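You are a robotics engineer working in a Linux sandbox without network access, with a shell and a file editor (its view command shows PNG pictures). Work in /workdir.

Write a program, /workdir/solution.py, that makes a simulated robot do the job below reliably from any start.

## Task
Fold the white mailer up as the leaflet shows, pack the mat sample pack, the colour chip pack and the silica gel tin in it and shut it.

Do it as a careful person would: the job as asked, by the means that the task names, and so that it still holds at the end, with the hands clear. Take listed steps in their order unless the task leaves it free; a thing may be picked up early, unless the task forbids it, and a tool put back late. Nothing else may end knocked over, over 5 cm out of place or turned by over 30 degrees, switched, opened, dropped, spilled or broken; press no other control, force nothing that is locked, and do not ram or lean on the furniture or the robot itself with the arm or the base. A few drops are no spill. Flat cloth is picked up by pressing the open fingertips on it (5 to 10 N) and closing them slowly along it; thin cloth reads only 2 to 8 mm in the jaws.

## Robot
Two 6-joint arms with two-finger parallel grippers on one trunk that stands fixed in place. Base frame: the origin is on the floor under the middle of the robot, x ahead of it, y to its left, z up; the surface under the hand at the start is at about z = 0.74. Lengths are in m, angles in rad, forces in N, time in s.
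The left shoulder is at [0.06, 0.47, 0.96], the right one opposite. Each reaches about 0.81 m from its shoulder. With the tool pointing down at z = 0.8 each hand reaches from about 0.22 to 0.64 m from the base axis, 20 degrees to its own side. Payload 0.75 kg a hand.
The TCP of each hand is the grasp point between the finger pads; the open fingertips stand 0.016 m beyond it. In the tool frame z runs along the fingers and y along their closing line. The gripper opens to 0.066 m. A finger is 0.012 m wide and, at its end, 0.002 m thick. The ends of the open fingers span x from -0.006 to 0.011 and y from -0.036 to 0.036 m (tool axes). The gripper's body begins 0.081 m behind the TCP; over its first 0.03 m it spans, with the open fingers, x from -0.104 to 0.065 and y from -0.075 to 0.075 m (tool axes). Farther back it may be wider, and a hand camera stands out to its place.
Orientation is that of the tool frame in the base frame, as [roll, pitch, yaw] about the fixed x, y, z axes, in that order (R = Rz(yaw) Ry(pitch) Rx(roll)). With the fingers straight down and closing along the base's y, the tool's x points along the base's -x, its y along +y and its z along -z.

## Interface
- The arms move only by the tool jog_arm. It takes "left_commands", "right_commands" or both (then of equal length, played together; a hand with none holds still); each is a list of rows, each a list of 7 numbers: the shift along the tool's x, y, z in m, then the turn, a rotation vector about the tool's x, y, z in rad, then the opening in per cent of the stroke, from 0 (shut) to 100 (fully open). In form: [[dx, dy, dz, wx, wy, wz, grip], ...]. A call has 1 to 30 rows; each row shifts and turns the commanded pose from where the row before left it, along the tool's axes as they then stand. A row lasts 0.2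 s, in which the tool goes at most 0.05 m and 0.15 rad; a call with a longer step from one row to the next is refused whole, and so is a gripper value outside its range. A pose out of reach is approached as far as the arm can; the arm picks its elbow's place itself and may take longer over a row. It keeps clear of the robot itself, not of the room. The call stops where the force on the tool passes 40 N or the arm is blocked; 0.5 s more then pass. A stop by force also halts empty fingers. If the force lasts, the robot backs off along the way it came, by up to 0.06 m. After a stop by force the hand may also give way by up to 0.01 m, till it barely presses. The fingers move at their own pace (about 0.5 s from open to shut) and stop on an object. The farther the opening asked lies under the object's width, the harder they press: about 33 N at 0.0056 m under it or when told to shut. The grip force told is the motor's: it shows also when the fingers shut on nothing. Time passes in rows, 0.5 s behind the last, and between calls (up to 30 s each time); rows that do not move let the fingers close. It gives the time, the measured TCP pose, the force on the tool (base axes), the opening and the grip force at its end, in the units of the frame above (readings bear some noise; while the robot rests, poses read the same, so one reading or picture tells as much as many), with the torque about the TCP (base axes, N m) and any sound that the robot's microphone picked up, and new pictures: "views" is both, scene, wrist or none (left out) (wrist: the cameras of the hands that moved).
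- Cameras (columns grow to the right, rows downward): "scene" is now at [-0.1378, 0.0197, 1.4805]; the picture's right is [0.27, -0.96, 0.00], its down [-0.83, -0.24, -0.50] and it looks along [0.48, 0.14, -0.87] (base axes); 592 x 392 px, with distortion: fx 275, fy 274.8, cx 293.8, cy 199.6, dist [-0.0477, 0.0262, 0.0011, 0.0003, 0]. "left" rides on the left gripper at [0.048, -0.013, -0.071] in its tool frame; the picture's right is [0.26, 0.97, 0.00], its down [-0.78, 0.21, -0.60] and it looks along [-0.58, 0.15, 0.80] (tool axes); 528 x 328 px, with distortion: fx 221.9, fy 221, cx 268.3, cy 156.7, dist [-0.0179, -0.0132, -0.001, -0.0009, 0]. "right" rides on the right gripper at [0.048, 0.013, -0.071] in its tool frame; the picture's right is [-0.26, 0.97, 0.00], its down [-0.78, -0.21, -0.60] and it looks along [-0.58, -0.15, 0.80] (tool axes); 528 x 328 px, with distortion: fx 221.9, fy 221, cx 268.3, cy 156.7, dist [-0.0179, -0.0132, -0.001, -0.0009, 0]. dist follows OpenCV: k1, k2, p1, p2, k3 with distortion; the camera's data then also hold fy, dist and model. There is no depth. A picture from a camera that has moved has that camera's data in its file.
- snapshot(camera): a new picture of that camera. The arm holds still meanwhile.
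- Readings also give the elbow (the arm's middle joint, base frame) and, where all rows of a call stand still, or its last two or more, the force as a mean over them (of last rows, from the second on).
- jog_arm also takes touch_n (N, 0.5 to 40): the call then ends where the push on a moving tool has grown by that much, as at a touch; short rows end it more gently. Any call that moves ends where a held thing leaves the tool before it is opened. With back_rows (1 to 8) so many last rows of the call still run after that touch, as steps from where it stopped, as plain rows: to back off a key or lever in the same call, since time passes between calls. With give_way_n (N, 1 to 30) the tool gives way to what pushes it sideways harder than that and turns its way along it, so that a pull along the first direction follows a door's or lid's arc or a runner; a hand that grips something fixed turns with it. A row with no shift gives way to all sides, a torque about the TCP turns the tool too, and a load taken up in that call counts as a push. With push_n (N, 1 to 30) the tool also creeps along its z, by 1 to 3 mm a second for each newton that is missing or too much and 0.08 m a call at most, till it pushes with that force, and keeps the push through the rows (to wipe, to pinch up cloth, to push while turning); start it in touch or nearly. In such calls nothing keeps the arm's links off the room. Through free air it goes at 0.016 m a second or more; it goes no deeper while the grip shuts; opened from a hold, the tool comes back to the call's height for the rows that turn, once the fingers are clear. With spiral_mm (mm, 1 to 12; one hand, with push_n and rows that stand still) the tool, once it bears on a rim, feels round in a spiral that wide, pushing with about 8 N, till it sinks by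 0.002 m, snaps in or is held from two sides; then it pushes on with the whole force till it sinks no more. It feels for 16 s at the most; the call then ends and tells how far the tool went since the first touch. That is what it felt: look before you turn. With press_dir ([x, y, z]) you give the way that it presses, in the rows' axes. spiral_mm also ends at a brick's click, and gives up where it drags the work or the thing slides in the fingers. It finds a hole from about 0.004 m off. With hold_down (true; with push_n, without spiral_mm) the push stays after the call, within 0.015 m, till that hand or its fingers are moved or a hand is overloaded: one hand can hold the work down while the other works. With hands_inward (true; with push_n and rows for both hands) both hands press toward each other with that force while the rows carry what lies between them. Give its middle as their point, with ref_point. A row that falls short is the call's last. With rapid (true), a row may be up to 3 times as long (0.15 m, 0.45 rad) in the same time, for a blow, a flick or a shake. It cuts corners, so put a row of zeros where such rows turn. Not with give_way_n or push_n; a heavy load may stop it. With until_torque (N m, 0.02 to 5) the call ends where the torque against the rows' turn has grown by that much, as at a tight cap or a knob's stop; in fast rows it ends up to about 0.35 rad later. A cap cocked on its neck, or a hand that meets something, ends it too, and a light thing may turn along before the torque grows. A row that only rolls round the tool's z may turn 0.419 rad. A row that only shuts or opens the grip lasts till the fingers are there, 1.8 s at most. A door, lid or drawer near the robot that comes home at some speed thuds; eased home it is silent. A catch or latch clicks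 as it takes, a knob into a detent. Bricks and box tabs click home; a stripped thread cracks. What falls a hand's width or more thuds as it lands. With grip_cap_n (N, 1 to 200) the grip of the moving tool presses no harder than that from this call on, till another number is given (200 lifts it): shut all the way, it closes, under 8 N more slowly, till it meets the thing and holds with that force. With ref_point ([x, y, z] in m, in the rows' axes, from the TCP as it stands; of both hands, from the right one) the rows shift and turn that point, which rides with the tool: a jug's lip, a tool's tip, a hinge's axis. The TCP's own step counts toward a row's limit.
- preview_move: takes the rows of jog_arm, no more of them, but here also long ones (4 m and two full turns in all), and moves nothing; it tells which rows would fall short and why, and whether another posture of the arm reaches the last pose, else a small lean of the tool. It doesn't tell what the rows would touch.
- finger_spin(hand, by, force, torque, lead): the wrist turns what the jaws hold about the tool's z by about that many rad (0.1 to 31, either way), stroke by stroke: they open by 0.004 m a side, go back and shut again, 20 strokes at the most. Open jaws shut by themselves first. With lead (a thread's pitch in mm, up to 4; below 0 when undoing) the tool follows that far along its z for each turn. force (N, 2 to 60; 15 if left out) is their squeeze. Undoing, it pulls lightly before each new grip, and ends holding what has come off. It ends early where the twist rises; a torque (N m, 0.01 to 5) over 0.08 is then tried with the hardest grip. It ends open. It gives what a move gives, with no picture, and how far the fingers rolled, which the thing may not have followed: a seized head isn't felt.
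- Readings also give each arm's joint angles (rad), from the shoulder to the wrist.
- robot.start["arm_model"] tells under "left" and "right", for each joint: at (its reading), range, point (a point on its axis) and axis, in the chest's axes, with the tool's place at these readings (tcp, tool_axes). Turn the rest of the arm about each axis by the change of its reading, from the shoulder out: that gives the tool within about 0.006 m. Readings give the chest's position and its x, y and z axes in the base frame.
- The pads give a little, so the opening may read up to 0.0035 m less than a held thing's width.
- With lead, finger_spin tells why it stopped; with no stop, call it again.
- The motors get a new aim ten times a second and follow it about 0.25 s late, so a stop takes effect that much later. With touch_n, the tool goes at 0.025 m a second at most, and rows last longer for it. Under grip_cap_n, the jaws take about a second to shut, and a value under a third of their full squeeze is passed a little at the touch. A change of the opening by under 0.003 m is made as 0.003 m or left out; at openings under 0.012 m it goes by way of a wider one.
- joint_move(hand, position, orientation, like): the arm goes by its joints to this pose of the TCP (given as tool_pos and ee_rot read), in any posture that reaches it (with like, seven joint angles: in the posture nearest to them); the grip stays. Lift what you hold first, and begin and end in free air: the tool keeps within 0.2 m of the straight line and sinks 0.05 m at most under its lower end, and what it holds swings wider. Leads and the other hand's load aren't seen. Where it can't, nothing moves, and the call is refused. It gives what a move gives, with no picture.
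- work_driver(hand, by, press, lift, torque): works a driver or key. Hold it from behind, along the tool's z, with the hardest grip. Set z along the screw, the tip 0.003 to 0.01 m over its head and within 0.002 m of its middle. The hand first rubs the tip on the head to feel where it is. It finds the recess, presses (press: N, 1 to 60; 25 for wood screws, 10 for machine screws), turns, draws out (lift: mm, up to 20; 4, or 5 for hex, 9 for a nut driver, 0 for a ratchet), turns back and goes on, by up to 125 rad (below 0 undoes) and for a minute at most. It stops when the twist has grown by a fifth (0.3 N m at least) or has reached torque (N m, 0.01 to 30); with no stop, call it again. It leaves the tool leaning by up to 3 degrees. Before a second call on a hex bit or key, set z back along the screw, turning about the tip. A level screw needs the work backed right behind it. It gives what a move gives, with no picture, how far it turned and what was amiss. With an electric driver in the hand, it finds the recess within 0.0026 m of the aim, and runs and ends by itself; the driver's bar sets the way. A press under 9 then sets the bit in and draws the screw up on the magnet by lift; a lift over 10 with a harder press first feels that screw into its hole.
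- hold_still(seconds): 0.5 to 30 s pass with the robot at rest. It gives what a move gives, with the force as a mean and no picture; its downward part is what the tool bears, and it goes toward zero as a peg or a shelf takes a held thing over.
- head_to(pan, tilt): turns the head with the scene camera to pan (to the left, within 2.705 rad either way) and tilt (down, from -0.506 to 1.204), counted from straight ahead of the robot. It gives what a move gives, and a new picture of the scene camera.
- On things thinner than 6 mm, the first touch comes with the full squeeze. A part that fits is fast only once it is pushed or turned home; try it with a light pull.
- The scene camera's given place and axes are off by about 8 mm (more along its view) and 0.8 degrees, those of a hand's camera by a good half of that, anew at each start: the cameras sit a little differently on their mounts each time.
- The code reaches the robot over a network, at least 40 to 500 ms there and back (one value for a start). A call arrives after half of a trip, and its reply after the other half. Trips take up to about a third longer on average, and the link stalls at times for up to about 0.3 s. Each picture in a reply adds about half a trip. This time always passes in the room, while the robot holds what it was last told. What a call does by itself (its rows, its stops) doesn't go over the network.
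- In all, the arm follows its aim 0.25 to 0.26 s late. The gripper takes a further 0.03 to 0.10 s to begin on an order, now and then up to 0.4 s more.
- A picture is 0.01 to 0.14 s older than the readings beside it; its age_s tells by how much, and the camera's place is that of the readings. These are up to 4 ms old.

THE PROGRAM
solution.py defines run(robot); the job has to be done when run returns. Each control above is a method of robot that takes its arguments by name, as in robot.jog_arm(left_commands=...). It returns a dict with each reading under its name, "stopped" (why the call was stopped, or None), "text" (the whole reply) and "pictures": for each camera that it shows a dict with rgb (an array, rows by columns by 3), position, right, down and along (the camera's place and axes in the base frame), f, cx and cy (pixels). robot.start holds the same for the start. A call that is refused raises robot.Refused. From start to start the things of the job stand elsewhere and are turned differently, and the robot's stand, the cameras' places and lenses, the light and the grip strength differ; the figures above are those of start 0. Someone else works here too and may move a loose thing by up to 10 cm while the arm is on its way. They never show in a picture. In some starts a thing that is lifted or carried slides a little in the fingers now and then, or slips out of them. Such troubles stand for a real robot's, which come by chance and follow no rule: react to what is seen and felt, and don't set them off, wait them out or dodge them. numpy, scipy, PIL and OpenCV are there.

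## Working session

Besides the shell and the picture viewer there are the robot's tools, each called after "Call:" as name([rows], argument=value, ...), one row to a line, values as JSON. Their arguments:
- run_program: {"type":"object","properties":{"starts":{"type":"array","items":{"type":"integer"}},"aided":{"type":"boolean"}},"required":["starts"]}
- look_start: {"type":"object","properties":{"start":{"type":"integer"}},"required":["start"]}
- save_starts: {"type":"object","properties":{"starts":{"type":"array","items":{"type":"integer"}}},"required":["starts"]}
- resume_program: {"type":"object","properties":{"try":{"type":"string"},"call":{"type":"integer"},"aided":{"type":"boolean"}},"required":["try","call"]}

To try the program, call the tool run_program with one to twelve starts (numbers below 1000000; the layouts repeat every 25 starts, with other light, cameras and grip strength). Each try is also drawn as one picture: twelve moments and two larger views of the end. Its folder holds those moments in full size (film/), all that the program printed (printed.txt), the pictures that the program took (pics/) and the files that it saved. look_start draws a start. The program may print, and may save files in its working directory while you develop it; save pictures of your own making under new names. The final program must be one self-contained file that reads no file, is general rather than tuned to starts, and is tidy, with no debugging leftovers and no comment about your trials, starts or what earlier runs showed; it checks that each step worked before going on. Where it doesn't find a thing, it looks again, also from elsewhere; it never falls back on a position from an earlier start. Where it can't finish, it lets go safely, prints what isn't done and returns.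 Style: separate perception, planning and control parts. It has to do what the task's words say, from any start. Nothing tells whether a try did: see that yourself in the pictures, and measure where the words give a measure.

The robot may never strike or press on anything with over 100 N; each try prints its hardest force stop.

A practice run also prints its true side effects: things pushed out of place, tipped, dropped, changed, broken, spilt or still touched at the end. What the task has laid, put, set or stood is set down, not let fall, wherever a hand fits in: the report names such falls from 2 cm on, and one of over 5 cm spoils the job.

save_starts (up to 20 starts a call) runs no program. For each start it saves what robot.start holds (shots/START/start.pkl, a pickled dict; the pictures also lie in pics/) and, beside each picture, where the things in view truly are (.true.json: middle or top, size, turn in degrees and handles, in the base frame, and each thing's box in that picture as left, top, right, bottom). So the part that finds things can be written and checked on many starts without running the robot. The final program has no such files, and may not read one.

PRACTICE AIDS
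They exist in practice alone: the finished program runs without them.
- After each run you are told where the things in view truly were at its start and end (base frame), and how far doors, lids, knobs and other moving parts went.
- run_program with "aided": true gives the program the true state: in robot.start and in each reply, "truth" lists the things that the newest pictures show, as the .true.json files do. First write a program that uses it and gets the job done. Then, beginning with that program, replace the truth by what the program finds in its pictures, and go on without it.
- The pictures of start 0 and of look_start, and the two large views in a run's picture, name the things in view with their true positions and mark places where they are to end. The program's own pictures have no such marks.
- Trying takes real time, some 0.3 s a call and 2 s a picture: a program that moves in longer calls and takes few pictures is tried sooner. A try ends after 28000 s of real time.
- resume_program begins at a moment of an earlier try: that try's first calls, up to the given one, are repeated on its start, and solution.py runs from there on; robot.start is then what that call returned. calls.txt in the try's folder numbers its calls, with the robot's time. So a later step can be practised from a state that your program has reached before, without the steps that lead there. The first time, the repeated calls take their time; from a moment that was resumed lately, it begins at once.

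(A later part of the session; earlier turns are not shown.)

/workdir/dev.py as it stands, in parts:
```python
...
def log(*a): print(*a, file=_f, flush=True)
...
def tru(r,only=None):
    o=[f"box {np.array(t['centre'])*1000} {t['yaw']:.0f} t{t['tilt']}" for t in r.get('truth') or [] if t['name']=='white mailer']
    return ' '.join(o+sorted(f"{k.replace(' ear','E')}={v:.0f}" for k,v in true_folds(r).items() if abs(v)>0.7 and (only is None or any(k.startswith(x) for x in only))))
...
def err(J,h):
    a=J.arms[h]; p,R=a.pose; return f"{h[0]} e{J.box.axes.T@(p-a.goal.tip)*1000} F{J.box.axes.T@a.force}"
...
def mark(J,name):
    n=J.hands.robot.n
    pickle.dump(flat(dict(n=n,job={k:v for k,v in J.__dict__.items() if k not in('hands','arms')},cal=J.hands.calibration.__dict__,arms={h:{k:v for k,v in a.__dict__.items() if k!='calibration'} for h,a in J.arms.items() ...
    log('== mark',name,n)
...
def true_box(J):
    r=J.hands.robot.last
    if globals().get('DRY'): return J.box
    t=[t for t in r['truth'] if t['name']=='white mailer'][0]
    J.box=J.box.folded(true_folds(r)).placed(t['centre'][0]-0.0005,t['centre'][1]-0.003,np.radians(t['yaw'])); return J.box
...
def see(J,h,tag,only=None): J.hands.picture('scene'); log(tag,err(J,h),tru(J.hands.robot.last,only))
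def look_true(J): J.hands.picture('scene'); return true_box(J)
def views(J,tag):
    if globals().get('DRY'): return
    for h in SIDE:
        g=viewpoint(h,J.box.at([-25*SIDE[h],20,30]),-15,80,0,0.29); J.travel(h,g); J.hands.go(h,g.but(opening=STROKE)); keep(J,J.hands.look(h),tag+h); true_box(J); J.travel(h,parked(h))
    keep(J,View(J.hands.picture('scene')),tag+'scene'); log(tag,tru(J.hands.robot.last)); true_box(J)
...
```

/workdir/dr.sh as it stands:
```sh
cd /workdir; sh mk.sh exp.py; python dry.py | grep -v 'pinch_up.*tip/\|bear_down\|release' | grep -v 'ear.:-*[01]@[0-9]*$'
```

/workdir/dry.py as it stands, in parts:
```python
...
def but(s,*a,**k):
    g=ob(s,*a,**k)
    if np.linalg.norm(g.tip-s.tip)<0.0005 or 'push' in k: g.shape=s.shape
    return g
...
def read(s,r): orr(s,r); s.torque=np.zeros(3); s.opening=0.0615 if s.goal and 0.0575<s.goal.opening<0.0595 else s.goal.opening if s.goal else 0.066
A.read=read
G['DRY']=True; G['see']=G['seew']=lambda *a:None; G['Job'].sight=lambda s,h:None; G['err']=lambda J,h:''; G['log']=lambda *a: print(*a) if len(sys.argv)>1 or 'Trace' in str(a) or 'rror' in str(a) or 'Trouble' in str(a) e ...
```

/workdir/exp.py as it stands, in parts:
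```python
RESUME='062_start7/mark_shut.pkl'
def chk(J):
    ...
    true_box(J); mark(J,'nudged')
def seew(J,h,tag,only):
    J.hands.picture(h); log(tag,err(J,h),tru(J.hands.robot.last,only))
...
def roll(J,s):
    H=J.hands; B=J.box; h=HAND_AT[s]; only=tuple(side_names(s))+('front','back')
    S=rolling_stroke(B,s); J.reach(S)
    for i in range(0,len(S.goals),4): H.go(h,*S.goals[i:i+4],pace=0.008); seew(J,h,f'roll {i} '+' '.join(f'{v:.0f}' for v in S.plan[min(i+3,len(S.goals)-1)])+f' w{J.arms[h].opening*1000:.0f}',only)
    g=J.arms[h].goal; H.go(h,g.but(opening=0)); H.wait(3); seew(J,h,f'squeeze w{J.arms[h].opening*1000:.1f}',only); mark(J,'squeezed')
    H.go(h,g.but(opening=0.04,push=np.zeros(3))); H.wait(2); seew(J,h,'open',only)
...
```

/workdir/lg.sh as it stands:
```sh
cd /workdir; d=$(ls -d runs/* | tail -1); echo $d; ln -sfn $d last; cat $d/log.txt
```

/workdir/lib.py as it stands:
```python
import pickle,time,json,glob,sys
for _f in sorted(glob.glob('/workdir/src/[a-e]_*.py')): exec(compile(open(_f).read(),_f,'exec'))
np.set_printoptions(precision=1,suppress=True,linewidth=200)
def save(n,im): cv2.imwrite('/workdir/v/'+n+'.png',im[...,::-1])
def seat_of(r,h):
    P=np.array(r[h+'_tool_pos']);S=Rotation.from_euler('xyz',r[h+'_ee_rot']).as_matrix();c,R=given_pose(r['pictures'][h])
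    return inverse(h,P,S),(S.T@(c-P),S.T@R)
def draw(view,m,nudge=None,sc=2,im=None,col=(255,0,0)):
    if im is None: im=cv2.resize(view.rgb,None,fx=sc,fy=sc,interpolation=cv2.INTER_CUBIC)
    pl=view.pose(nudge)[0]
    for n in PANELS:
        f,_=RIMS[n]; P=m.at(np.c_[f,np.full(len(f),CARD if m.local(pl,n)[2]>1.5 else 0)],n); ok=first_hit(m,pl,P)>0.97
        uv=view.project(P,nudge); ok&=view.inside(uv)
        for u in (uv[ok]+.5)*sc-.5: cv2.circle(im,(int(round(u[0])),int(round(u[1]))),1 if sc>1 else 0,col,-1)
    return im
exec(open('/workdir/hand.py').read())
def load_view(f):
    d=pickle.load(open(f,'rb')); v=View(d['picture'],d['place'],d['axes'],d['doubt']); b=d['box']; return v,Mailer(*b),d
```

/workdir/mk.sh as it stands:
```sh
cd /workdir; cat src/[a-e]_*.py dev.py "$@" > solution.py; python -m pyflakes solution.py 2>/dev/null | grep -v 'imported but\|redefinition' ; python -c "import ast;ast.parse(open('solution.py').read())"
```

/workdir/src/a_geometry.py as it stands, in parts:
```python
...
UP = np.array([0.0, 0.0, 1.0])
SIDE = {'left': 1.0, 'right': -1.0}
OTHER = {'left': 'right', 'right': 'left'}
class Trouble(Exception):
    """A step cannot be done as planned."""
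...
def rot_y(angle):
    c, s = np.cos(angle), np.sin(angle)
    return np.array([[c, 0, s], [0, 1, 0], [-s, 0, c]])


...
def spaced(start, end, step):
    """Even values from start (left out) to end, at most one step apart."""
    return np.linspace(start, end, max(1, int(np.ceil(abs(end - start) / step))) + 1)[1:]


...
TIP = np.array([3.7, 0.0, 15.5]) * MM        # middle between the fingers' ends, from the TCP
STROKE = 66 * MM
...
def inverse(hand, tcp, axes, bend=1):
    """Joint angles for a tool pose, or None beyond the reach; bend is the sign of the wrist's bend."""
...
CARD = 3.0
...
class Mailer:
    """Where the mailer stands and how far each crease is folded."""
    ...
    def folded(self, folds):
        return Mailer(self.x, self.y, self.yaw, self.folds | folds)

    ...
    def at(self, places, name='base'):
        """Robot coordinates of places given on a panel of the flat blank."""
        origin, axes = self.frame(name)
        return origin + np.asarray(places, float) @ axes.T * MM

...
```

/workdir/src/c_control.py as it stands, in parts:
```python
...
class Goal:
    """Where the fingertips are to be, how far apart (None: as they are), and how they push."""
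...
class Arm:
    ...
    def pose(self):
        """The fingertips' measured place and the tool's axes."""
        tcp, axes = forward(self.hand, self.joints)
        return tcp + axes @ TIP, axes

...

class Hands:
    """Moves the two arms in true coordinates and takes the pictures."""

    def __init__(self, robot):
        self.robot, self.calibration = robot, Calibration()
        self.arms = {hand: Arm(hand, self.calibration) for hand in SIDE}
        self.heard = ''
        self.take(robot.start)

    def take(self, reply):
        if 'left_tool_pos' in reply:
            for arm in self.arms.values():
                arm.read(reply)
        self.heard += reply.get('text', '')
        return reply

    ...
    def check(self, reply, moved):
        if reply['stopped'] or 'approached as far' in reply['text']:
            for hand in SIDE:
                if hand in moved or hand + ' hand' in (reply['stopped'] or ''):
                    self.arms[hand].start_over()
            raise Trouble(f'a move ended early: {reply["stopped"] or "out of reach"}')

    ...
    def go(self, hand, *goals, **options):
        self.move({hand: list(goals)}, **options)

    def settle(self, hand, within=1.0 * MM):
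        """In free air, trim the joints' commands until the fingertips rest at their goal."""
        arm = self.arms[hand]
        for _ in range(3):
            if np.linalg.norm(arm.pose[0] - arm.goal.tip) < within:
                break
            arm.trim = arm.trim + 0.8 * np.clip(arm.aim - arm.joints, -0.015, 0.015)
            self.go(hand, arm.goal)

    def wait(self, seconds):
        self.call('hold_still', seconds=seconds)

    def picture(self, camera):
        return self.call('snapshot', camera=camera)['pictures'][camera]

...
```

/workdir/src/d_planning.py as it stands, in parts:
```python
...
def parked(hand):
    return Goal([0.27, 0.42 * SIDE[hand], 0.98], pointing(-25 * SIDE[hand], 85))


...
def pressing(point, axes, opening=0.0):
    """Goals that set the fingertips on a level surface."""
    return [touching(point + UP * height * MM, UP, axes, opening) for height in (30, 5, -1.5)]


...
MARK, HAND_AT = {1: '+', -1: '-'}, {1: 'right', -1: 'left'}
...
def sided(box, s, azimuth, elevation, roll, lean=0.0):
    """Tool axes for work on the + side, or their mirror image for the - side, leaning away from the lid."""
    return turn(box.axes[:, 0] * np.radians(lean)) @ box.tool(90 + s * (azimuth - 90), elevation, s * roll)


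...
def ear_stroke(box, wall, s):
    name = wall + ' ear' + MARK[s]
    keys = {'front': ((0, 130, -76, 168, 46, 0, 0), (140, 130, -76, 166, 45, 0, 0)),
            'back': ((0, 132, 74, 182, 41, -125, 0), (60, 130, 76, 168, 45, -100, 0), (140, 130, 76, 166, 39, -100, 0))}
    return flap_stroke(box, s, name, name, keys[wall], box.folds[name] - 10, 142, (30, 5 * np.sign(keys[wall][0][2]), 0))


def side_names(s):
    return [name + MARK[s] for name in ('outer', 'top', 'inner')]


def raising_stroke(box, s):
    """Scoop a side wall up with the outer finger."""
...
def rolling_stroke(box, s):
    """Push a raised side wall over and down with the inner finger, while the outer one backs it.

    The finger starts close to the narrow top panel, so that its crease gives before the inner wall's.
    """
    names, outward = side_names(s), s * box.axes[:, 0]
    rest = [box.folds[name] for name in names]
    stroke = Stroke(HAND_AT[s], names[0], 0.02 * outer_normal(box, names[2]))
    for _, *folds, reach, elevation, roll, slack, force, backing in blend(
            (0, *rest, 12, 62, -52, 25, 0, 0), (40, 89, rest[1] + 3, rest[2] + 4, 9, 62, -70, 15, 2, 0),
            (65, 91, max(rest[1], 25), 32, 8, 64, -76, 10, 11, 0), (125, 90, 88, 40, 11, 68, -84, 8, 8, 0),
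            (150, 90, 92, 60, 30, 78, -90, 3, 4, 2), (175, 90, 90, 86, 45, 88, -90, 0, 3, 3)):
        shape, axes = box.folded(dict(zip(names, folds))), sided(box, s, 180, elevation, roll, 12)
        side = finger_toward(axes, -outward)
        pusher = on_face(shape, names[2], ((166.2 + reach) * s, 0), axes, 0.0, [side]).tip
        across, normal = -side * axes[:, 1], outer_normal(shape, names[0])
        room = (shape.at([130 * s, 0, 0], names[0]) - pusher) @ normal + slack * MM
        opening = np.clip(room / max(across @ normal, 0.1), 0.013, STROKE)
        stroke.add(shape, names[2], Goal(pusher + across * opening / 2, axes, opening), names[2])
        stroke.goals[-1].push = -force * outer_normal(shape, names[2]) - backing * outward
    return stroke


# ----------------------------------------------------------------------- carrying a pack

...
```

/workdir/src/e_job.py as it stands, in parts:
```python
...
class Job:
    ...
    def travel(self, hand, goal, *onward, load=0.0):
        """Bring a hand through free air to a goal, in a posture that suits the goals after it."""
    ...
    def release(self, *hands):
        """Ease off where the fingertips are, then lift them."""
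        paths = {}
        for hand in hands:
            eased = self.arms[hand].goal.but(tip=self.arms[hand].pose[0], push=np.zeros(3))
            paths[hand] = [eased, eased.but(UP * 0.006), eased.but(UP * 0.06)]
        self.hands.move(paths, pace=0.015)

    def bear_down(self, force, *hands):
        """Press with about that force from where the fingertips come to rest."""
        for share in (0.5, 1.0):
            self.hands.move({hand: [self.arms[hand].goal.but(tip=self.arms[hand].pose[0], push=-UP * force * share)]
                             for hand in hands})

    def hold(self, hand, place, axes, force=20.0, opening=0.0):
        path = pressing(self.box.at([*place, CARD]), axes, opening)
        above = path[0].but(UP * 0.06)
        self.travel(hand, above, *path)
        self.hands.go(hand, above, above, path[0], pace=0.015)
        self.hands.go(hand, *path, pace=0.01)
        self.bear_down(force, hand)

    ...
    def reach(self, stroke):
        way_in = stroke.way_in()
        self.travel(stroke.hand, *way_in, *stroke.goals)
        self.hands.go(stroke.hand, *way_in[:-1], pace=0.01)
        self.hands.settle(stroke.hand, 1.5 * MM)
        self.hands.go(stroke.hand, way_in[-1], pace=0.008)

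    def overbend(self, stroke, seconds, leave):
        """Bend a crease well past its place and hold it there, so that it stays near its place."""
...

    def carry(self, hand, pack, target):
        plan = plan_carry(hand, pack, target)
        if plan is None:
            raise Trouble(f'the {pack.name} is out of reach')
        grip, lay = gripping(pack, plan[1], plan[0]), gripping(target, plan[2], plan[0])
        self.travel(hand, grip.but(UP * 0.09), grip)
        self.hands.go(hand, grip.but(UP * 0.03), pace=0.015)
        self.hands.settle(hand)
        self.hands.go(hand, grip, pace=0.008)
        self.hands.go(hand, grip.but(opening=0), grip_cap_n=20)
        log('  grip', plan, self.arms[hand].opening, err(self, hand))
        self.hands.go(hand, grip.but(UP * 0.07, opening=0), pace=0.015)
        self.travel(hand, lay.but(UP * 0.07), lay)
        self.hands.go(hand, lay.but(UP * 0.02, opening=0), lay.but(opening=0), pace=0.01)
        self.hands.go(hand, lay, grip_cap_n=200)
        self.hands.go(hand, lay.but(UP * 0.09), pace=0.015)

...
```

Call:
resume_program(try="062_start7", call=386, aided=true)

```text
start 7: the program ran to its end; ended at 846 s after 26 calls; force stops 0; side effects: sm box is still touched; picture: runs/064_start7/film.png
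truly, at the start (base frame, m): white mailer middle [0.354, 0.041, 0.741], turned -92.0 degrees; mat sample pack middle [0.621, -0.254, 0.748], turned 118.0 degrees; white mailer inside top [0.358, 0.041, 0.743], turned -92.0 degrees; colour chip pack middle [0.417, 0.331, 0.748], turned -97.0 degrees; silica gel tin middle [0.554, 0.305, 0.748], turned -56.0 degrees; white mailer left inner wall middle [0.36, 0.237, 0.741], turned to 0.0 degrees (shut 90.0, open 0.0); white mailer right front ear middle [0.269, -0.075, 0.741], turned to -0.0 degrees (shut 90.0, open 0.0); white mailer right outer wall middle [0.351, -0.088, 0.741], turned to -0.0 degrees (shut 90.0, open 0.0); white mailer left wall top middle [0.359, 0.204, 0.741], turned to 0.0 degrees (shut 90.0, open 0.0); white mailer right wall top middle [0.35, -0.122, 0.741], turned to 0.0 degrees (shut 90.0, open 0.0); white mailer right inner wall middle [0.349, -0.155, 0.741], turned to 0.0 degrees (shut 90.0, open 0.0); white mailer front wall middle [0.272, 0.043, 0.741], turned to -0.0 degrees (shut 90.0, open 0.0); white mailer left back ear middle [0.439, 0.156, 0.741], turned to 0.0 degrees (shut 90.0, open 0.0); white mailer left outer wall middle [0.358, 0.17, 0.741], turned to -0.0 degrees (shut 90.0, open 0.0); white mailer left lid wing middle [0.522, 0.145, 0.741], turned to 0.0 degrees (shut 90.0, open 0.0); white mailer right back ear middle [0.433, -0.079, 0.741], turned to 0.0 degrees (shut 90.0, open 0.0)
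truly, at the end (base frame, m): white mailer middle [0.419, 0.006, 0.741], turned -89.0 degrees; mat sample pack middle [0.424, -0.427, 0.748], turned 0.0 degrees; white mailer inside top [0.423, 0.006, 0.743], turned -89.0 degrees; colour chip pack middle [0.417, 0.331, 0.748], turned -97.0 degrees; white mailer left back ear middle [0.447, 0.105, 0.771], turned to 80.5 degrees (shut 90.0, open 0.0); white mailer left outer wall middle [0.416, 0.135, 0.742], turned to 0.7 degrees (shut 90.0, open 0.0); white mailer left front ear middle [0.362, 0.123, 0.771], turned to -0.6 degrees (shut 90.0, open 0.0); white mailer right lid wing middle [0.468, -0.102, 0.853], turned to 5.4 degrees (shut 90.0, open 0.0); white mailer right wall top middle [0.421, -0.089, 0.803], turned to 86.5 degrees (shut 90.0, open 0.0); white mailer left wall top middle [0.415, 0.169, 0.742], turned to 0.7 degrees (shut 90.0, open 0.0); white mailer front wall middle [0.365, 0.005, 0.772], turned to 87.9 degrees (shut 90.0, open 0.0); white mailer right inner wall middle [0.421, -0.085, 0.773], turned to 92.8 degrees (shut 90.0, open 0.0); white mailer right outer wall middle [0.421, -0.092, 0.772], turned to 89.5 degrees (shut 90.0, open 0.0); white mailer left inner wall middle [0.415, 0.201, 0.752], turned to 16.6 degrees (shut 90.0, open 0.0); white mailer back wall middle [0.472, 0.007, 0.772], turned to 87.9 degrees (shut 90.0, open 0.0); white mailer left lid wing middle [0.465, 0.116, 0.853], turned to 0.0 degrees (shut 90.0, open 0.0)
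truly, parts that move: white mailer left inner wall turns from 90 (shut) to 0 (open) degrees: 0 at the start, 0 to 16.6 on the way, 16.6 at the end; white mailer right front ear turns from 90 (shut) to 0 (open) degrees: -0 at the start, -0 to -0 on the way, -0 at the end; white mailer right outer wall turns from 90 (shut) to 0 (open) degrees: -0 at the start, -0 to 90.3 on the way, 89.5 at the end; white mailer left wall top turns from 90 (shut) to 0 (open) degrees: 0 at the start, 0 to 0.7 on the way, 0.7 at the end; white mailer right wall top turns from 90 (shut) to 0 (open) degrees: 0 at the start, 0 to 86.5 on the way, 86.5 at the end; white mailer right inner wall turns from 90 (shut) to 0 (open) degrees: 0 at the start, 0 to 111.4 on the way, 92.8 at the end; white mailer front wall turns from 90 (shut) to 0 (open) degrees: -0 at the start, -0 to 87.9 on the way, 87.9 at the end; white mailer left back ear turns from 90 (shut) to 0 (open) degrees: 0 at the start, 0 to 80.5 on the way, 80.5 at the end
```

```bash
cd /workdir && sh lg.sh
```

```text
runs/064_start7
15.5
cap 9.0 r e[-0.  -0.1 -0. ] F[ 4.9 -5.2  0.7] box [419.   7. 741.] -89 t0 back=83 backE-=80 front=84 inner+=111 outer+=90 top+=69
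f26 9.0 r e[ 0.2 -0.  -1.1] F[-3.1  2.1 16.9] box [419.   7. 741.] -89 t0 back=83 backE-=80 front=84 inner+=107 outer+=90 top+=73
   ! 391 heard: click, click
f30 9.0 r e[ 0.2  0.1 -1.9] F[-3.9  2.9 19. ] box [419.   7. 741.] -89 t0 back=84 backE-=80 front=84 inner+=100 outer+=90 top+=80
f34 9.0 r e[ 0.3 -0.3 -3.7] F[-6.7  2.9 18.9] box [419.   7. 741.] -89 t0 back=87 backE-=80 front=87 inner+=100 outer+=90 top+=81
f38 9.0 r e[ 0.6 -0.9 -6.5] F[-6.8  4.2 20.2] box [419.   7. 741.] -89 t0 back=87 backE-=80 front=87 inner+=100 outer+=90 top+=81
f42 9.2 r e[  1.3  -5.4 -15.8] F[-8.2  4.8 14.9] box [419.   6. 741.] -89 t0 back=87 backE-=80 front=87 inner+=99 outer+=90 top+=81
open r e[0.5 3.2 1. ] F[-0.9  0.7 -1.4] box [419.   6. 741.] -89 t0 back=88 backE-=80 front=88 inner+=99 outer+=90 top+=80
pressed r e[ 0.1  0.  -1.1] F[-4.5  4.2 23.6] box [419.   6. 741.] -89 t0 back=88 backE+=89 backE-=80 front=88 inner+=94 outer+=90 top+=86
released r e[ 2.7 -2.1 -3.1] F[-1.1  0.8 -3.4] box [419.   6. 741.] -89 t0 back=88 backE-=80 front=88 inner+=93 outer+=90 top+=86
== mark locked+ 412
calls 412 time 26
```

```bash
cd /workdir
python - <<'E'
p='src/d_planning.py'; s=open(p).read()
s=s.replace("(150, 90, 92, 60, 30, 78, -90, 3, 4, 2), (175, 90, 90, 86, 45, 88, -90, 0, 3, 3)):","(150, 90, 90, 58, 28, 79, -90, 5, 4, 0), (170, 90, 86, 75, 42, 91, -90, 4, 3, 0)):")
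open(p,'w').write(s)
p='src/c_control.py'; s=open(p).read()
s=s.replace('''            raise Trouble(f'a move ended early: {reply["stopped"] or "out of reach"}')''','''            kind = Slip if 'left the tool' in (reply['stopped'] or '') else Trouble
            raise kind(f'a move ended early: {reply["stopped"] or "out of reach"}')''')
s=s.replace('''class Hands:''','''class Slip(Trouble):
    """What the jaws were closed on has given way or left them."""


class Hands:''')
s=s.replace('''    def settle(self''','''    def work(self, hand, *goals, **options):
        """Go to goals, also if the card gives way between the jaws."""
        for goal in goals:
            for _ in range(3):
                try:
                    self.go(hand, goal, goal, goal, **options)
                    break
                except Slip:
                    pass

    def settle(self''')
s=s.replace("self.heard += reply.get('text', '')","self.clicks += reply.get('text', '').count('click')").replace("self.heard = ''","self.clicks = 0")
open(p,'w').write(s)
p='src/e_job.py'; s=open(p).read()
s=s.replace('''    def carry(self''','''    def lock_side(self, s):
        """Squeeze a rolled side wall flat, then draw it down until its tabs click into their slots."""
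        hand, clicks = HAND_AT[s], self.hands.clicks
        flat = Goal(self.box.at([94 * s, 0, 23]), sided(self.box, s, 180, 93, -90, 12), 0.0)
        self.hands.work(hand, flat.but(-0.003 * s * self.box.axes[:, 0], opening=0.027), flat, grip_cap_n=33)
        seew(self, hand, f'flat {self.arms[hand].opening * 1000:.1f}')
        flat = flat.but(tip=self.arms[hand].pose[0])
        self.hands.work(hand, flat, grip_cap_n=15)
        for force in (26, 30, 34, 38):
            self.hands.work(hand, flat.but(push=-UP * force))
            seew(self, hand, f'f{force} {self.arms[hand].opening * 1000:.1f}')
            if self.hands.clicks >= clicks + 2:
                break
        eased = flat.but(tip=self.arms[hand].pose[0])
        self.hands.work(hand, eased, eased.but(opening=0.03), grip_cap_n=200)
        self.hands.go(hand, eased.but(-0.07 * eased.axes[:, 2], opening=0.03), pace=0.012)
        return self.hands.clicks - clicks

    def press_ridge(self, s):
        hand = HAND_AT[s]
        path = pressing(self.box.at([94 * s, 0, 65]), sided(self.box, s, 180, 85, -90, 12))
        self.hands.go(hand, path[0], path[0], path[0], path[1], pace=0.01)
        self.hands.settle(hand)
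        self.hands.go(hand, path[2], pace=0.005)
        self.bear_down(30.0, hand)
        self.release(hand)

    def carry(self''')
open(p,'w').write(s)
p='exp.py'; s=open(p).read()
s=s[:s.index("def seew")]+'''def seew(J,h,tag,only=None):
    if globals().get('DRY'): return
    J.hands.picture(h); log(tag,err(J,h),tru(J.hands.robot.last,only))
def side(J,s):
    H=J.hands; B=J.box; h=HAND_AT[s]; only=tuple(side_names(s))+('front','back')
    S=raising_stroke(B,s); J.reach(S); J.overbend(S,10,[(25*s,0,5),(40*s,0,40)]); seew(J,h,'raised',only); J.box=J.box.folded({'top'+MARK[s]:4,'inner'+MARK[s]:20}); B=true_box(J)
    S=rolling_stroke(B,s); J.reach(S); H.go(h,*S.goals,pace=0.006); seew(J,h,'rolled',only); J.box=B.folded(dict.fromkeys(side_names(s),90.)); mark(J,'rolled'+MARK[s])
    log('clicks',J.lock_side(s)); seew(J,h,'locked',only); true_box(J); J.press_ridge(s); seew(J,h,'pressed',only); true_box(J); J.release(OTHER[h]); H.go(OTHER[h],J.arms[OTHER[h]].goal.but(UP*0.04)); views(J,'side'+MARK[s]); mark(J,'side'+MARK[s])
def exp(J):
    H=J.hands; H.clicks=0; J.box=J.box.folded(dict.fromkeys(side_names(1),90.)|{'front ear-':0}); J.release('left'); H.go('left',J.arms['left'].goal.but(UP*0.04)); J.travel('left',parked('left')); B=look_true(J)
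    J.hold('right',(94,3),sided(B,1,180,92,-90,13),22,STROKE)
    S=ear_stroke(J.box,'front',-1); J.reach(S); seew(J,'left','at ear'); J.overbend(S,15,[(-50,0,30),(-60,0,80)]); seew(J,'left','ear'); true_box(J); mark(J,'ear')
    side(J,-1)
'''
s=s.replace("062_start7/mark_shut","064_start7/mark_locked+")
open(p,'w').write(s)
E
sed -i "s/G\['see'\]=G\['seew'\]=/G['see']=/" dry.py; sh dr.sh
```

```text
 call 414 exp:1511 n2 room 0.55 l/cam/tuck:1@0
 JUMP 415 left exp:1511 cam/tuck:2@0
 JUMP 418 right hold:1265 cam/tuck:6@13
 call 419 hold:1266 n7 room 0.46 r/cam/wing+:0@6 r/cam/lid:2@4 r/cam/tuck:6@2
 call 420 hold:1267 n5 room 0.40 r/cam/wing+:0@0 r/cam/lid:3@0
 call 424 reach:1322 n9 room 0.30 r/cam/wing+:3@0
 call 425 reach:1324 n4 room 0.32 l/fing/front ear-:0@3 r/cam/wing+:3@0
 call 426 overbend:1328 n23 room 0.38 l/fing/front ear-:-1@22 r/cam/wing+:3@0 l/rail/wing-:5@18
 call 428 overbend:1332 n14 room 0.43 l/fing/front ear-:-2@0 r/cam/wing+:3@0
 call 430 reach:1322 n9 room 0.06 r/cam/wing+:3@0
 call 431 reach:1324 n3 room 0.08 r/cam/wing+:3@0
 call 433 overbend:1328 n31 room 0.13 r/cam/wing+:3@0
 call 435 overbend:1332 n12 room 0.29 r/cam/wing+:3@0
 call 437 reach:1322 n9 room 0.17 r/cam/wing+:3@0
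 call 438 reach:1324 n3 room 0.21 l/fing/inner-:-2@2 r/cam/wing+:3@0
 call 440 side:1508 n41 room 0.29 l/fing/inner-:-3@2 l/cam/wing-:2@28 r/cam/wing+:3@0 l/cam/lid:5@40
 call 441 work:767 n3 room 0.43 r/cam/wing+:3@0 l/cam/lid:5@0 l/cam/wing-:5@0
 call 449 work:767 n3 room 0.44 r/cam/wing+:3@0 l/cam/lid:5@0 l/cam/wing-:5@0
 call 450 lock_side:1350 n6 room 0.47 r/cam/wing+:3@0
 call 451 press_ridge:1356 n7 room 0.60 r/cam/wing+:3@0
 call 452 press_ridge:1358 n2 room 0.59 r/cam/wing+:3@0
 call 457 side:1509 n2 room 0.54 r/cam/tuck:6@0
```

Call:
resume_program(try="064_start7", call=412, aided=true)

```text
start 7: the program ran to its end; ended at 979 s after 65 calls; force stops 0; side effects: none; picture: runs/065_start7/film.png
truly, at the start (base frame, m): white mailer middle [0.354, 0.041, 0.741], turned -92.0 degrees; mat sample pack middle [0.621, -0.254, 0.748], turned 118.0 degrees; white mailer inside top [0.358, 0.041, 0.743], turned -92.0 degrees; colour chip pack middle [0.417, 0.331, 0.748], turned -97.0 degrees; silica gel tin middle [0.554, 0.305, 0.748], turned -56.0 degrees; white mailer left inner wall middle [0.36, 0.237, 0.741], turned to 0.0 degrees (shut 90.0, open 0.0); white mailer right front ear middle [0.269, -0.075, 0.741], turned to -0.0 degrees (shut 90.0, open 0.0); white mailer right outer wall middle [0.351, -0.088, 0.741], turned to -0.0 degrees (shut 90.0, open 0.0); white mailer left wall top middle [0.359, 0.204, 0.741], turned to 0.0 degrees (shut 90.0, open 0.0); white mailer right wall top middle [0.35, -0.122, 0.741], turned to 0.0 degrees (shut 90.0, open 0.0); white mailer right inner wall middle [0.349, -0.155, 0.741], turned to 0.0 degrees (shut 90.0, open 0.0); white mailer front wall middle [0.272, 0.043,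 0.741], turned to -0.0 degrees (shut 90.0, open 0.0); white mailer left back ear middle [0.439, 0.156, 0.741], turned to 0.0 degrees (shut 90.0, open 0.0); white mailer left outer wall middle [0.358, 0.17, 0.741], turned to -0.0 degrees (shut 90.0, open 0.0); white mailer left lid wing middle [0.522, 0.145, 0.741], turned to 0.0 degrees (shut 90.0, open 0.0); white mailer right back ear middle [0.433, -0.079, 0.741], turned to 0.0 degrees (shut 90.0, open 0.0)
truly, at the end (base frame, m): white mailer middle [0.421, 0.006, 0.741], turned -89.0 degrees; mat sample pack middle [0.424, -0.427, 0.748], turned 0.0 degrees; white mailer inside top [0.425, 0.006, 0.743], turned -89.0 degrees; colour chip pack middle [0.417, 0.331, 0.748], turned -97.0 degrees; silica gel tin middle [0.554, 0.305, 0.748], turned -56.0 degrees; white mailer left lid wing middle [0.465, 0.117, 0.853], turned to -0.4 degrees (shut 90.0, open 0.0); white mailer right lid wing middle [0.468, -0.102, 0.853], turned to 5.5 degrees (shut 90.0, open 0.0); white mailer left wall top middle [0.418, 0.101, 0.803], turned to 86.2 degrees (shut 90.0, open 0.0); white mailer right wall top middle [0.423, -0.089, 0.803], turned to 86.3 degrees (shut 90.0, open 0.0); white mailer left outer wall middle [0.418, 0.105, 0.772], turned to 89.5 degrees (shut 90.0, open 0.0); white mailer left inner wall middle [0.419, 0.098, 0.773], turned to 93.2 degrees (shut 90.0, open 0.0); white mailer right outer wall middle [0.423, -0.092, 0.772], turned to 89.5 degrees (shut 90.0, open 0.0); white mailer right inner wall middle [0.423, -0.085, 0.773], turned to 93.1 degrees (shut 90.0, open 0.0)
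truly, parts that move: white mailer left inner wall turns from 90 (shut) to 0 (open) degrees: 0 at the start, 0 to 109.2 on the way, 93.2 at the end; white mailer right front ear turns from 90 (shut) to 0 (open) degrees: -0 at the start, -0 to -0 on the way, -0 at the end; white mailer right outer wall turns from 90 (shut) to 0 (open) degrees: -0 at the start, -0 to 90.3 on the way, 89.5 at the end; white mailer left wall top turns from 90 (shut) to 0 (open) degrees: 0 at the start, 0 to 98.3 on the way, 86.2 at the end; white mailer right wall top turns from 90 (shut) to 0 (open) degrees: 0 at the start, 0 to 86.5 on the way, 86.3 at the end; white mailer right inner wall turns from 90 (shut) to 0 (open) degrees: 0 at the start, 0 to 111.4 on the way, 93.1 at the end; white mailer front wall turns from 90 (shut) to 0 (open) degrees: -0 at the start, -0 to 89.4 on the way, 89.4 at the end; white mailer left back ear turns from 90 (shut) to 0 (open) degrees: 0 at the start, 0 to 89.8 on the way, 89.5 at the end
```

```bash
cd /workdir && sh lg.sh
```

```text
runs/065_start7
at ear l e[-1.  -0.1 -0.6] F[-1.7 -1.7  1.9] box [419.   6. 741.] -89 t0 back=88 backE-=80 front=88 inner+=93 inner-=17 outer+=90 top+=86 wing+=5
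held front ear- l e[ 0.8  3.1 -1.3] F[-1.8 -0.5  2. ] box [419.   6. 741.] -89 t0 back=88 backE-=80 front=89 frontE-=140 inner+=93 outer+=90 top+=86 wing+=5
ear l e[-0.8  1.3 -2.3] F[ 1.4  2.8 -2.5] box [419.   6. 741.] -89 t0 back=88 front=89 frontE-=84 inner+=93 inner-=17 outer+=90 top+=86 wing+=5
== mark ear 432
held outer- l e[1.3 1.2 0.9] F[-2.3 -2.3  1.1] box [419.   6. 741.] -89 t0 front=89 frontE-=90 inner+=93 inner-=28 lid=8 outer+=90 outer-=90 top+=86 top-=8
raised l e[-0.4 -1.  -2.8] F[ 1.   0.8 -2.5] box [419.   6. 741.] -89 t0 back=88 backE+=89 front=89 inner-=19 outer-=50
rolled l e[-1.4  3.1  1.9] F[-1.4 -2.6  3.1] box [419.   6. 741.] -89 t0 back=88 backE-=89 front=89 inner-=62 outer-=89 top-=98
== mark rolled- 447
flat 8.5 l e[-0.3  1.8  3.3] F[ 1.9  2.3 -0.3] box [420.   6. 741.] -89 t0 back=87 backE-=90 front=89 inner+=93 inner-=109 outer+=90 outer-=90 top+=86 top-=71 wing+=6
   ! 452 heard: click, click
f26 8.8 l e[-0.1 -0.1 -0.8] F[ 1.8  0.7 18.8] box [420.   6. 741.] -89 t0 back=89 backE-=90 front=89 inner+=93 inner-=100 outer+=90 outer-=90 top+=86 top-=80 wing+=6
clicks 2
locked l e[-0.1 -0.7 -1.3] F[ 0.8  0.5 -2.3] box [420.   6. 741.] -89 t0 backE+=89 backE-=90 front=89 inner-=99 outer-=90 top-=80
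pressed l e[ 1.4  1.  -1.4] F[ 1.   1.3 -3.1] box [420.   6. 741.] -89 t0 back=89 backE+=89 front=89 inner-=93 outer-=90 top-=87
side- box [421.   6. 741.] -89 t0 inner+=93 inner-=93 outer+=90 outer-=90 top+=86 top-=86 wing+=6
== mark side- 477
calls 477 time 85
```

```bash
cd /workdir && python - <<'E'
p='src/d_planning.py'; s=open(p).read()
s=s.replace('''# ----------------------------------------------------------------------- carrying a pack''','''def on_tuck(shape, s, opening=0.0, place=(62, 240)):
    """A goal with the fingertips on both faces of the tuck flap, from its side."""
    frame = shape.frame('tuck')[1]
    axes = np.column_stack([-frame[:, 1], -s * frame[:, 2], -s * frame[:, 0]])
    axes[:, 1] = np.cross(axes[:, 2], axes[:, 0])
    return Goal(shape.at([s * place[0], place[1], CARD / 2], 'tuck'), axes, opening)


# ----------------------------------------------------------------------- carrying a pack''')
open(p,'w').write(s)
p='exp.py'; s=open(p).read()
s=s[:s.index("def exp(J)")]+'''def ridge(J,h,f=20):
    s=int(-SIDE[h]); path=pressing(J.box.at([95*s,-5,65]),sided(J.box,s,170,60,0)); J.travel(h,path[0].but(UP*0.04),*path); J.hands.go(h,path[0].but(UP*0.03),path[0].but(UP*0.03),path[0]); J.hands.settle(h); J.hands.go(h,*path,pace=0.008); J.bear_down(f,h)
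def swing(J,h,lid,tuck,opening=0.0):
    s=int(-SIDE[h]); B=J.box; a=np.array([B.folds['lid'],B.folds['tuck']]); b=np.array([lid,tuck])
    gs=[on_tuck(B.folded(dict(zip(('lid','tuck'),a+t*(b-a)))),s,opening) for t in spaced(0,1,6/max(np.abs(b-a).max(),1))]
    try: J.hands.go(h,*gs,pace=0.012)
    except Slip: log('slip'); J.hands.go(h,gs[-1],pace=0.012)
    J.box=B.folded({'lid':lid,'tuck':tuck})
def exp(J):
    H=J.hands; B=J.box=J.box.folded({'lid':8,'tuck':0}); h='right'; only=('lid','tuck','back')
    ridge(J,'left')
    g=on_tuck(B,1,STROKE); out=g.but(B.axes[:,0]*0.06); J.travel(h,out,g,on_tuck(B.folded({'lid':-60}),1),on_tuck(B.folded({'lid':50}),1)); H.go(h,out,out,g,pace=0.01); see(J,h,'at',only)
    for lid,back in ((-30,-10),(-65,-35),(10,-15),(50,25),(0,15)):
        H.work(h,on_tuck(J.box,1)); swing(J,h,lid,0); H.wait(15); see(J,h,f'held {lid}',only); swing(J,h,back,0); H.work(h,on_tuck(J.box,1,STROKE)); H.wait(2); see(J,h,f'free {back}',only); true_box(J); H.go(h,on_tuck(J.box,1,STROKE)); H.wait(2); see(J,h,f'   free',only); true_box(J)
        if lid==-65: mark(J,'lidback')
'''
s=s.replace("064_start7/mark_locked+","065_start7/mark_side-")
open(p,'w').write(s)
E
sh dr.sh
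```

```text
 JUMP 479 left ridge:1519 tip/wing-:5@13 tip/lid:12@13 tip/tuck:17@13 fing/tuck:18@13
 call 481 ridge:1519 n6 room 0.55 l/d405/tuck:4@4
 call 485 exp:1529 n8 room 0.36 l/d405/tuck:5@7
 call 486 work:767 n3 room 0.39 r/fing/tuck:0@0 l/d405/tuck:5@2
 call 487 swing:1523 n7 room 0.23 r/fing/tuck:-2@0 l/d405/tuck:5@6
 call 489 swing:1523 n4 room 0.27 r/fing/tuck:-2@0
 call 494 work:767 n3 room 0.38 r/fing/tuck:0@0
 free',only); true_box(J)
                                ~~~~~^^^^^^^^^^^
  File "solution.py", line 1523, in swing
    try: J.hands.go(h,*gs,pace=0.012)
         ~~~~~~~~~~^^^^^^^^^^^^^^^^^^
  File "solution.py", line 760, in go
    self.move({hand: list(goals)}, **options)
    ~~~~~~~~~^^^^^^^^^^^^^^^^^^^^^^^^^^^^^^^^
  File "/workdir/dry.py", line 30, in move
    trace.clear(); cur={h:x.goal for h,x in s.arms.items()}; om(s,paths,*a,**k)
                                                             ~~^^^^^^^^^^^^^^^^
  File "solution.py", line 750, in move
    postures = [self.arms[hand].aim] + [self.arms[hand].solve(goal) for goal in goals]
                                        ~~~~~~~~~~~~~~~~~~~~~^^^^^^
  File "solution.py", line 656, in solve
    raise Trouble(f'the {self.hand} hand does not reach {np.round(goal.tip, 3)}')
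Trouble: the right hand does not reach [ 0.6 -0.1  0.9]
```

```bash
cd /workdir && cat > t1.py <<'E'
from lib import *
np.set_printoptions(precision=2,suppress=True,linewidth=200)
B=Mailer(0.4155,0.001,-np.pi/2,{'front':89,'back':89})
for lid,tuck in ((-65,0),(-45,0),(-20,0),(10,0),(50,0),(-30,70),(-30,140),(10,140)):
  o=[]
  for sk in (-25,0,25):
    g=on_tuck(B.folded({'lid':lid,'tuck':tuck}),1); g.axes=g.axes@rot_y(np.radians(sk))
    o.append(inverse('right',g.tip-g.axes@TIP,g.axes,1))
  print(lid,tuck,*o)
E
python t1.py
```

```text
-65 0 [ 0.45  1.1   1.32  2.37  1.2  -1.47] [ 0.35  1.23  0.87  1.75  1.27 -0.97] None
-45 0 [ 0.45  1.05  1.38  2.37  1.35 -1.79] [ 0.37  1.04  1.12  1.78  1.27 -1.39] None
-20 0 [ 0.47  1.    1.46  2.3   1.54 -2.21] [ 0.4   0.84  1.42  1.83  1.26 -1.93] [ 0.42  0.8   1.17  1.27  1.2  -1.46]
10 0 [ 0.48  0.96  1.56  2.15  1.7  -2.74] [ 0.46  0.68  1.73  1.93  1.27 -2.63] [ 0.52  0.48  1.73  1.53  0.85 -2.23]
50 0 [0.51 0.96 1.64 1.86 1.72 2.78] [0.56 0.67 2.01 2.08 1.34 2.68] [0.73 0.42 2.21 2.48 0.86 2.56]
-30 70 [ 0.4   1.19  1.01  1.91  1.68 -2.93] [ 0.41  0.84  1.48  1.86  1.27 -3.04] [ 0.51  0.58  1.7   1.85  0.76 -2.99]
-30 140 [0.39 1.09 0.94 1.43 1.53 2.37] [0.42 0.9  1.5  1.89 1.29 1.94] [0.55 0.85 1.79 2.52 1.29 1.56]
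10 140 [0.46 0.72 1.53 1.41 1.17 1.55] [0.47 0.8  1.75 1.97 1.31 1.08] [0.58 0.98 1.78 2.44 1.65 0.85]
```

```bash
cd /workdir && sed -i "s/sided(J.box,s,170,60,0))/sided(J.box,s,165,60,-90))/; s/(-65,-35)/(-58,-33)/; s/lid==-65/lid==-58/; s/B.folded({'lid':-60}),1),on_tuck(B.folded({'lid':50}),1))/B.folded({'lid':-20}),1),on_tuck(B.folded({'lid':-55}),1),g,on_tuck(B.folded({'lid':50}),1))/" exp.py && sh dr.sh
```

```text
 JUMP 479 left ridge:1519 fing/tuck:14@13
 call 486 work:767 n3 room 0.47 r/fing/tuck:0@0
 call 487 swing:1523 n7 room 0.23 r/fing/tuck:-2@0
 call 489 swing:1523 n4 room 0.27 r/fing/tuck:-2@0
 call 494 work:767 n3 room 0.38 r/fing/tuck:0@0
 free',only); true_box(J)
                                ~~~~~^^^^^^^^^^^
  File "solution.py", line 1523, in swing
    try: J.hands.go(h,*gs,pace=0.012)
         ~~~~~~~~~~^^^^^^^^^^^^^^^^^^
  File "solution.py", line 760, in go
    self.move({hand: list(goals)}, **options)
    ~~~~~~~~~^^^^^^^^^^^^^^^^^^^^^^^^^^^^^^^^
  File "/workdir/dry.py", line 30, in move
    trace.clear(); cur={h:x.goal for h,x in s.arms.items()}; om(s,paths,*a,**k)
                                                             ~~^^^^^^^^^^^^^^^^
  File "solution.py", line 750, in move
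    postures = [self.arms[hand].aim] + [self.arms[hand].solve(goal) for goal in goals]
                                        ~~~~~~~~~~~~~~~~~~~~~^^^^^^
  File "solution.py", line 656, in solve
    raise Trouble(f'the {self.hand} hand does not reach {np.round(goal.tip, 3)}')
Trouble: the right hand does not reach [ 0.6 -0.1  0.9]
```

```bash
cd /workdir && sed -i "s/(-58,-33)/(-52,-30)/; s/lid==-58/lid==-52/; s/'lid':-55}/'lid':-52}/" exp.py && sh dr.sh | tail -3
```

```text
 call 521 swing:1523 n3 room 0.46 r/fing/tuck:-2@0
 call 522 work:767 n3 room 0.47 l/rail/tuck:1@2
 call 524 exp:1531 n1 room 0.47 l/rail/tuck:1@0
```

Call:
resume_program(try="065_start7", call=477, aided=true)

```text
start 7: the program ran to its end; ended at 1150 s after 67 calls; force stops 0; side effects: sm box left roll is still touched; picture: runs/066_start7/film.png
truly, at the start (base frame, m): white mailer middle [0.354, 0.041, 0.741], turned -92.0 degrees; mat sample pack middle [0.621, -0.254, 0.748], turned 118.0 degrees; white mailer inside top [0.358, 0.041, 0.743], turned -92.0 degrees; colour chip pack middle [0.417, 0.331, 0.748], turned -97.0 degrees; silica gel tin middle [0.554, 0.305, 0.748], turned -56.0 degrees; white mailer left inner wall middle [0.36, 0.237, 0.741], turned to 0.0 degrees (shut 90.0, open 0.0); white mailer right front ear middle [0.269, -0.075, 0.741], turned to -0.0 degrees (shut 90.0, open 0.0); white mailer right outer wall middle [0.351, -0.088, 0.741], turned to -0.0 degrees (shut 90.0, open 0.0); white mailer left wall top middle [0.359, 0.204, 0.741], turned to 0.0 degrees (shut 90.0, open 0.0); white mailer right wall top middle [0.35, -0.122, 0.741], turned to 0.0 degrees (shut 90.0, open 0.0); white mailer right inner wall middle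 [0.349, -0.155, 0.741], turned to 0.0 degrees (shut 90.0, open 0.0); white mailer front wall middle [0.272, 0.043, 0.741], turned to -0.0 degrees (shut 90.0, open 0.0); white mailer left back ear middle [0.439, 0.156, 0.741], turned to 0.0 degrees (shut 90.0, open 0.0); white mailer left outer wall middle [0.358, 0.17, 0.741], turned to -0.0 degrees (shut 90.0, open 0.0); white mailer left lid wing middle [0.522, 0.145, 0.741], turned to 0.0 degrees (shut 90.0, open 0.0); white mailer right back ear middle [0.433, -0.079, 0.741], turned to 0.0 degrees (shut 90.0, open 0.0)
truly, at the end (base frame, m): white mailer middle [0.406, 0.001, 0.745], turned -95.0 degrees; mat sample pack middle [0.424, -0.427, 0.748], turned 0.0 degrees; white mailer inside top [0.41, 0.001, 0.746], turned -95.0 degrees; colour chip pack middle [0.417, 0.331, 0.748], turned -97.0 degrees; silica gel tin middle [0.554, 0.305, 0.748], turned -56.0 degrees; white mailer left wall top middle [0.415, 0.098, 0.802], turned to 94.6 degrees (shut 90.0, open 0.0); white mailer left outer wall middle [0.415, 0.1, 0.772], turned to 89.6 degrees (shut 90.0, open 0.0); white mailer left inner wall middle [0.414, 0.093, 0.772], turned to 84.8 degrees (shut 90.0, open 0.0); white mailer left front ear middle [0.385, 0.099, 0.771], turned to 89.5 degrees (shut 90.0, open 0.0); white mailer left back ear middle [0.444, 0.094, 0.77], turned to 89.5 degrees (shut 90.0, open 0.0); white mailer left lid wing middle [0.464, 0.109, 0.853], turned to -0.3 degrees (shut 90.0, open 0.0); white mailer right lid wing middle [0.442, -0.108, 0.86], turned to 8.1 degrees (shut 90.0, open 0.0); white mailer tuck flap middle [0.448, 0.004, 0.934], turned to 2.9 degrees (shut 90.0, open 0.0); white mailer lid middle [0.455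, 0.0, 0.857], turned to 3.1 degrees (shut 90.0, open 0.0); white mailer front wall middle [0.354, 0.007, 0.775], turned to 89.7 degrees (shut 90.0, open 0.0); white mailer right wall top middle [0.398, -0.092, 0.809], turned to 85.9 degrees (shut 90.0, open 0.0)
truly, parts that move: white mailer left inner wall turns from 90 (shut) to 0 (open) degrees: 0 at the start, 0 to 109.2 on the way, 84.8 at the end; white mailer right front ear turns from 90 (shut) to 0 (open) degrees: -0 at the start, -0 to -0 on the way, -0 at the end; white mailer right outer wall turns from 90 (shut) to 0 (open) degrees: -0 at the start, -0 to 89.5 on the way, 89.5 at the end; white mailer left wall top turns from 90 (shut) to 0 (open) degrees: 0 at the start, 0 to 98.3 on the way, 94.6 at the end; white mailer right wall top turns from 90 (shut) to 0 (open) degrees: 0 at the start, 0 to 86.5 on the way, 85.9 at the end; white mailer right inner wall turns from 90 (shut) to 0 (open) degrees: 0 at the start, 0 to 93.1 on the way, 93.1 at the end; white mailer front wall turns from 90 (shut) to 0 (open) degrees: -0 at the start, -0 to 89.7 on the way, 89.7 at the end; white mailer left back ear turns from 90 (shut) to 0 (open) degrees: 0 at the start, 0 to 90 on the way, 89.5 at the end
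```

```bash
cd /workdir && sh lg.sh
```

```text
runs/066_start7
at r e[-0.9 -1.1  0.2] F[ 1.6 -3.5  1.2] box [421.   7. 743.] -89 t1 backE-=89 lid=8
held -30 r e[-0.6  2.8  2.4] F[ 1.  -3.   2.4] box [422.   7. 742.] -88 t0 back=86 backE-=89 lid=-24 tuck=-4
free -10 r e[-0.9  0.9  1.3] F[-1.6  3.2 -2.5] box [422.   7. 742.] -88 t0 back=90 backE-=90 lid=-8 tuck=-1
   free r e[ 0.2 -0.2  2.4] F[-0.  -0.9 -1.5] box [422.   7. 742.] -88 t0 back=90 backE-=90 lid=-8 tuck=-1
held -52 r e[1.4 2.2 5.3] F[ 1.8 -3.   3.2] box [422.   7. 741.] -88 t0 back=87 backE-=89 lid=-47 tuck=-3
free -30 r e[-0.2 -0.7  2.2] F[-1.2  4.4 -3.7] box [422.   7. 742.] -88 t0 back=90 backE-=90 lid=-26 tuck=-1
   free r e[-0.6 -0.4  2. ] F[-2.4  5.2 -2.7] box [422.   7. 742.] -88 t0 back=90 backE-=90 lid=-26 tuck=-1
== mark lidback 511
held 10 r e[-1.2  0.8 -0.3] F[-3.3  3.2 -5.5] box [420.   7. 742.] -89 t0 backE-=90 lid=10 tuck=-2
free -15 r e[-0.9  2.5  0.7] F[ 3.  -4.2  0.8] box [420.   7. 742.] -89 t0 back=89 backE-=89 lid=-5 tuck=-2
   free r e[-1.1  0.4 -0.5] F[-1.9  4.1 -2.4] box [420.   7. 742.] -89 t0 back=89 backE-=89 lid=-5 tuck=-2
held 50 r e[10.4 36.3 33.2] F[-5.7 11.7 24.6] box [399.  -1. 742.] -97 t0 backE-=89 lid=17 tuck=16
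free 25 r e[1.8 3.2 1.1] F[ 1.1 -1.3  0.7] box [405.  -1. 745.] -95 t2 backE-=90 lid=3 tuck=6
   free r e[0.7 0.5 0.1] F[-2.6  3.5 -2.2] box [406.  -1. 746.] -95 t3 backE-=90 lid=3 tuck=6
held 0 r e[0.6 3.5 0.9] F[ 0.8 -1.8  0.7] box [407.   0. 746.] -95 t3 back=90 backE-=90 lid=1 tuck=-2
free 15 r e[-0.2  0.5  0.3] F[-1.3  2.5 -2.9] box [406.   1. 745.] -95 t2 backE-=90 lid=3 tuck=3
   free r e[ 1.7 -0.1 -0.7] F[ 2.4 -2.8  1.4] box [406.   1. 745.] -95 t2 backE-=90 lid=3 tuck=3
calls 544 time 120
```

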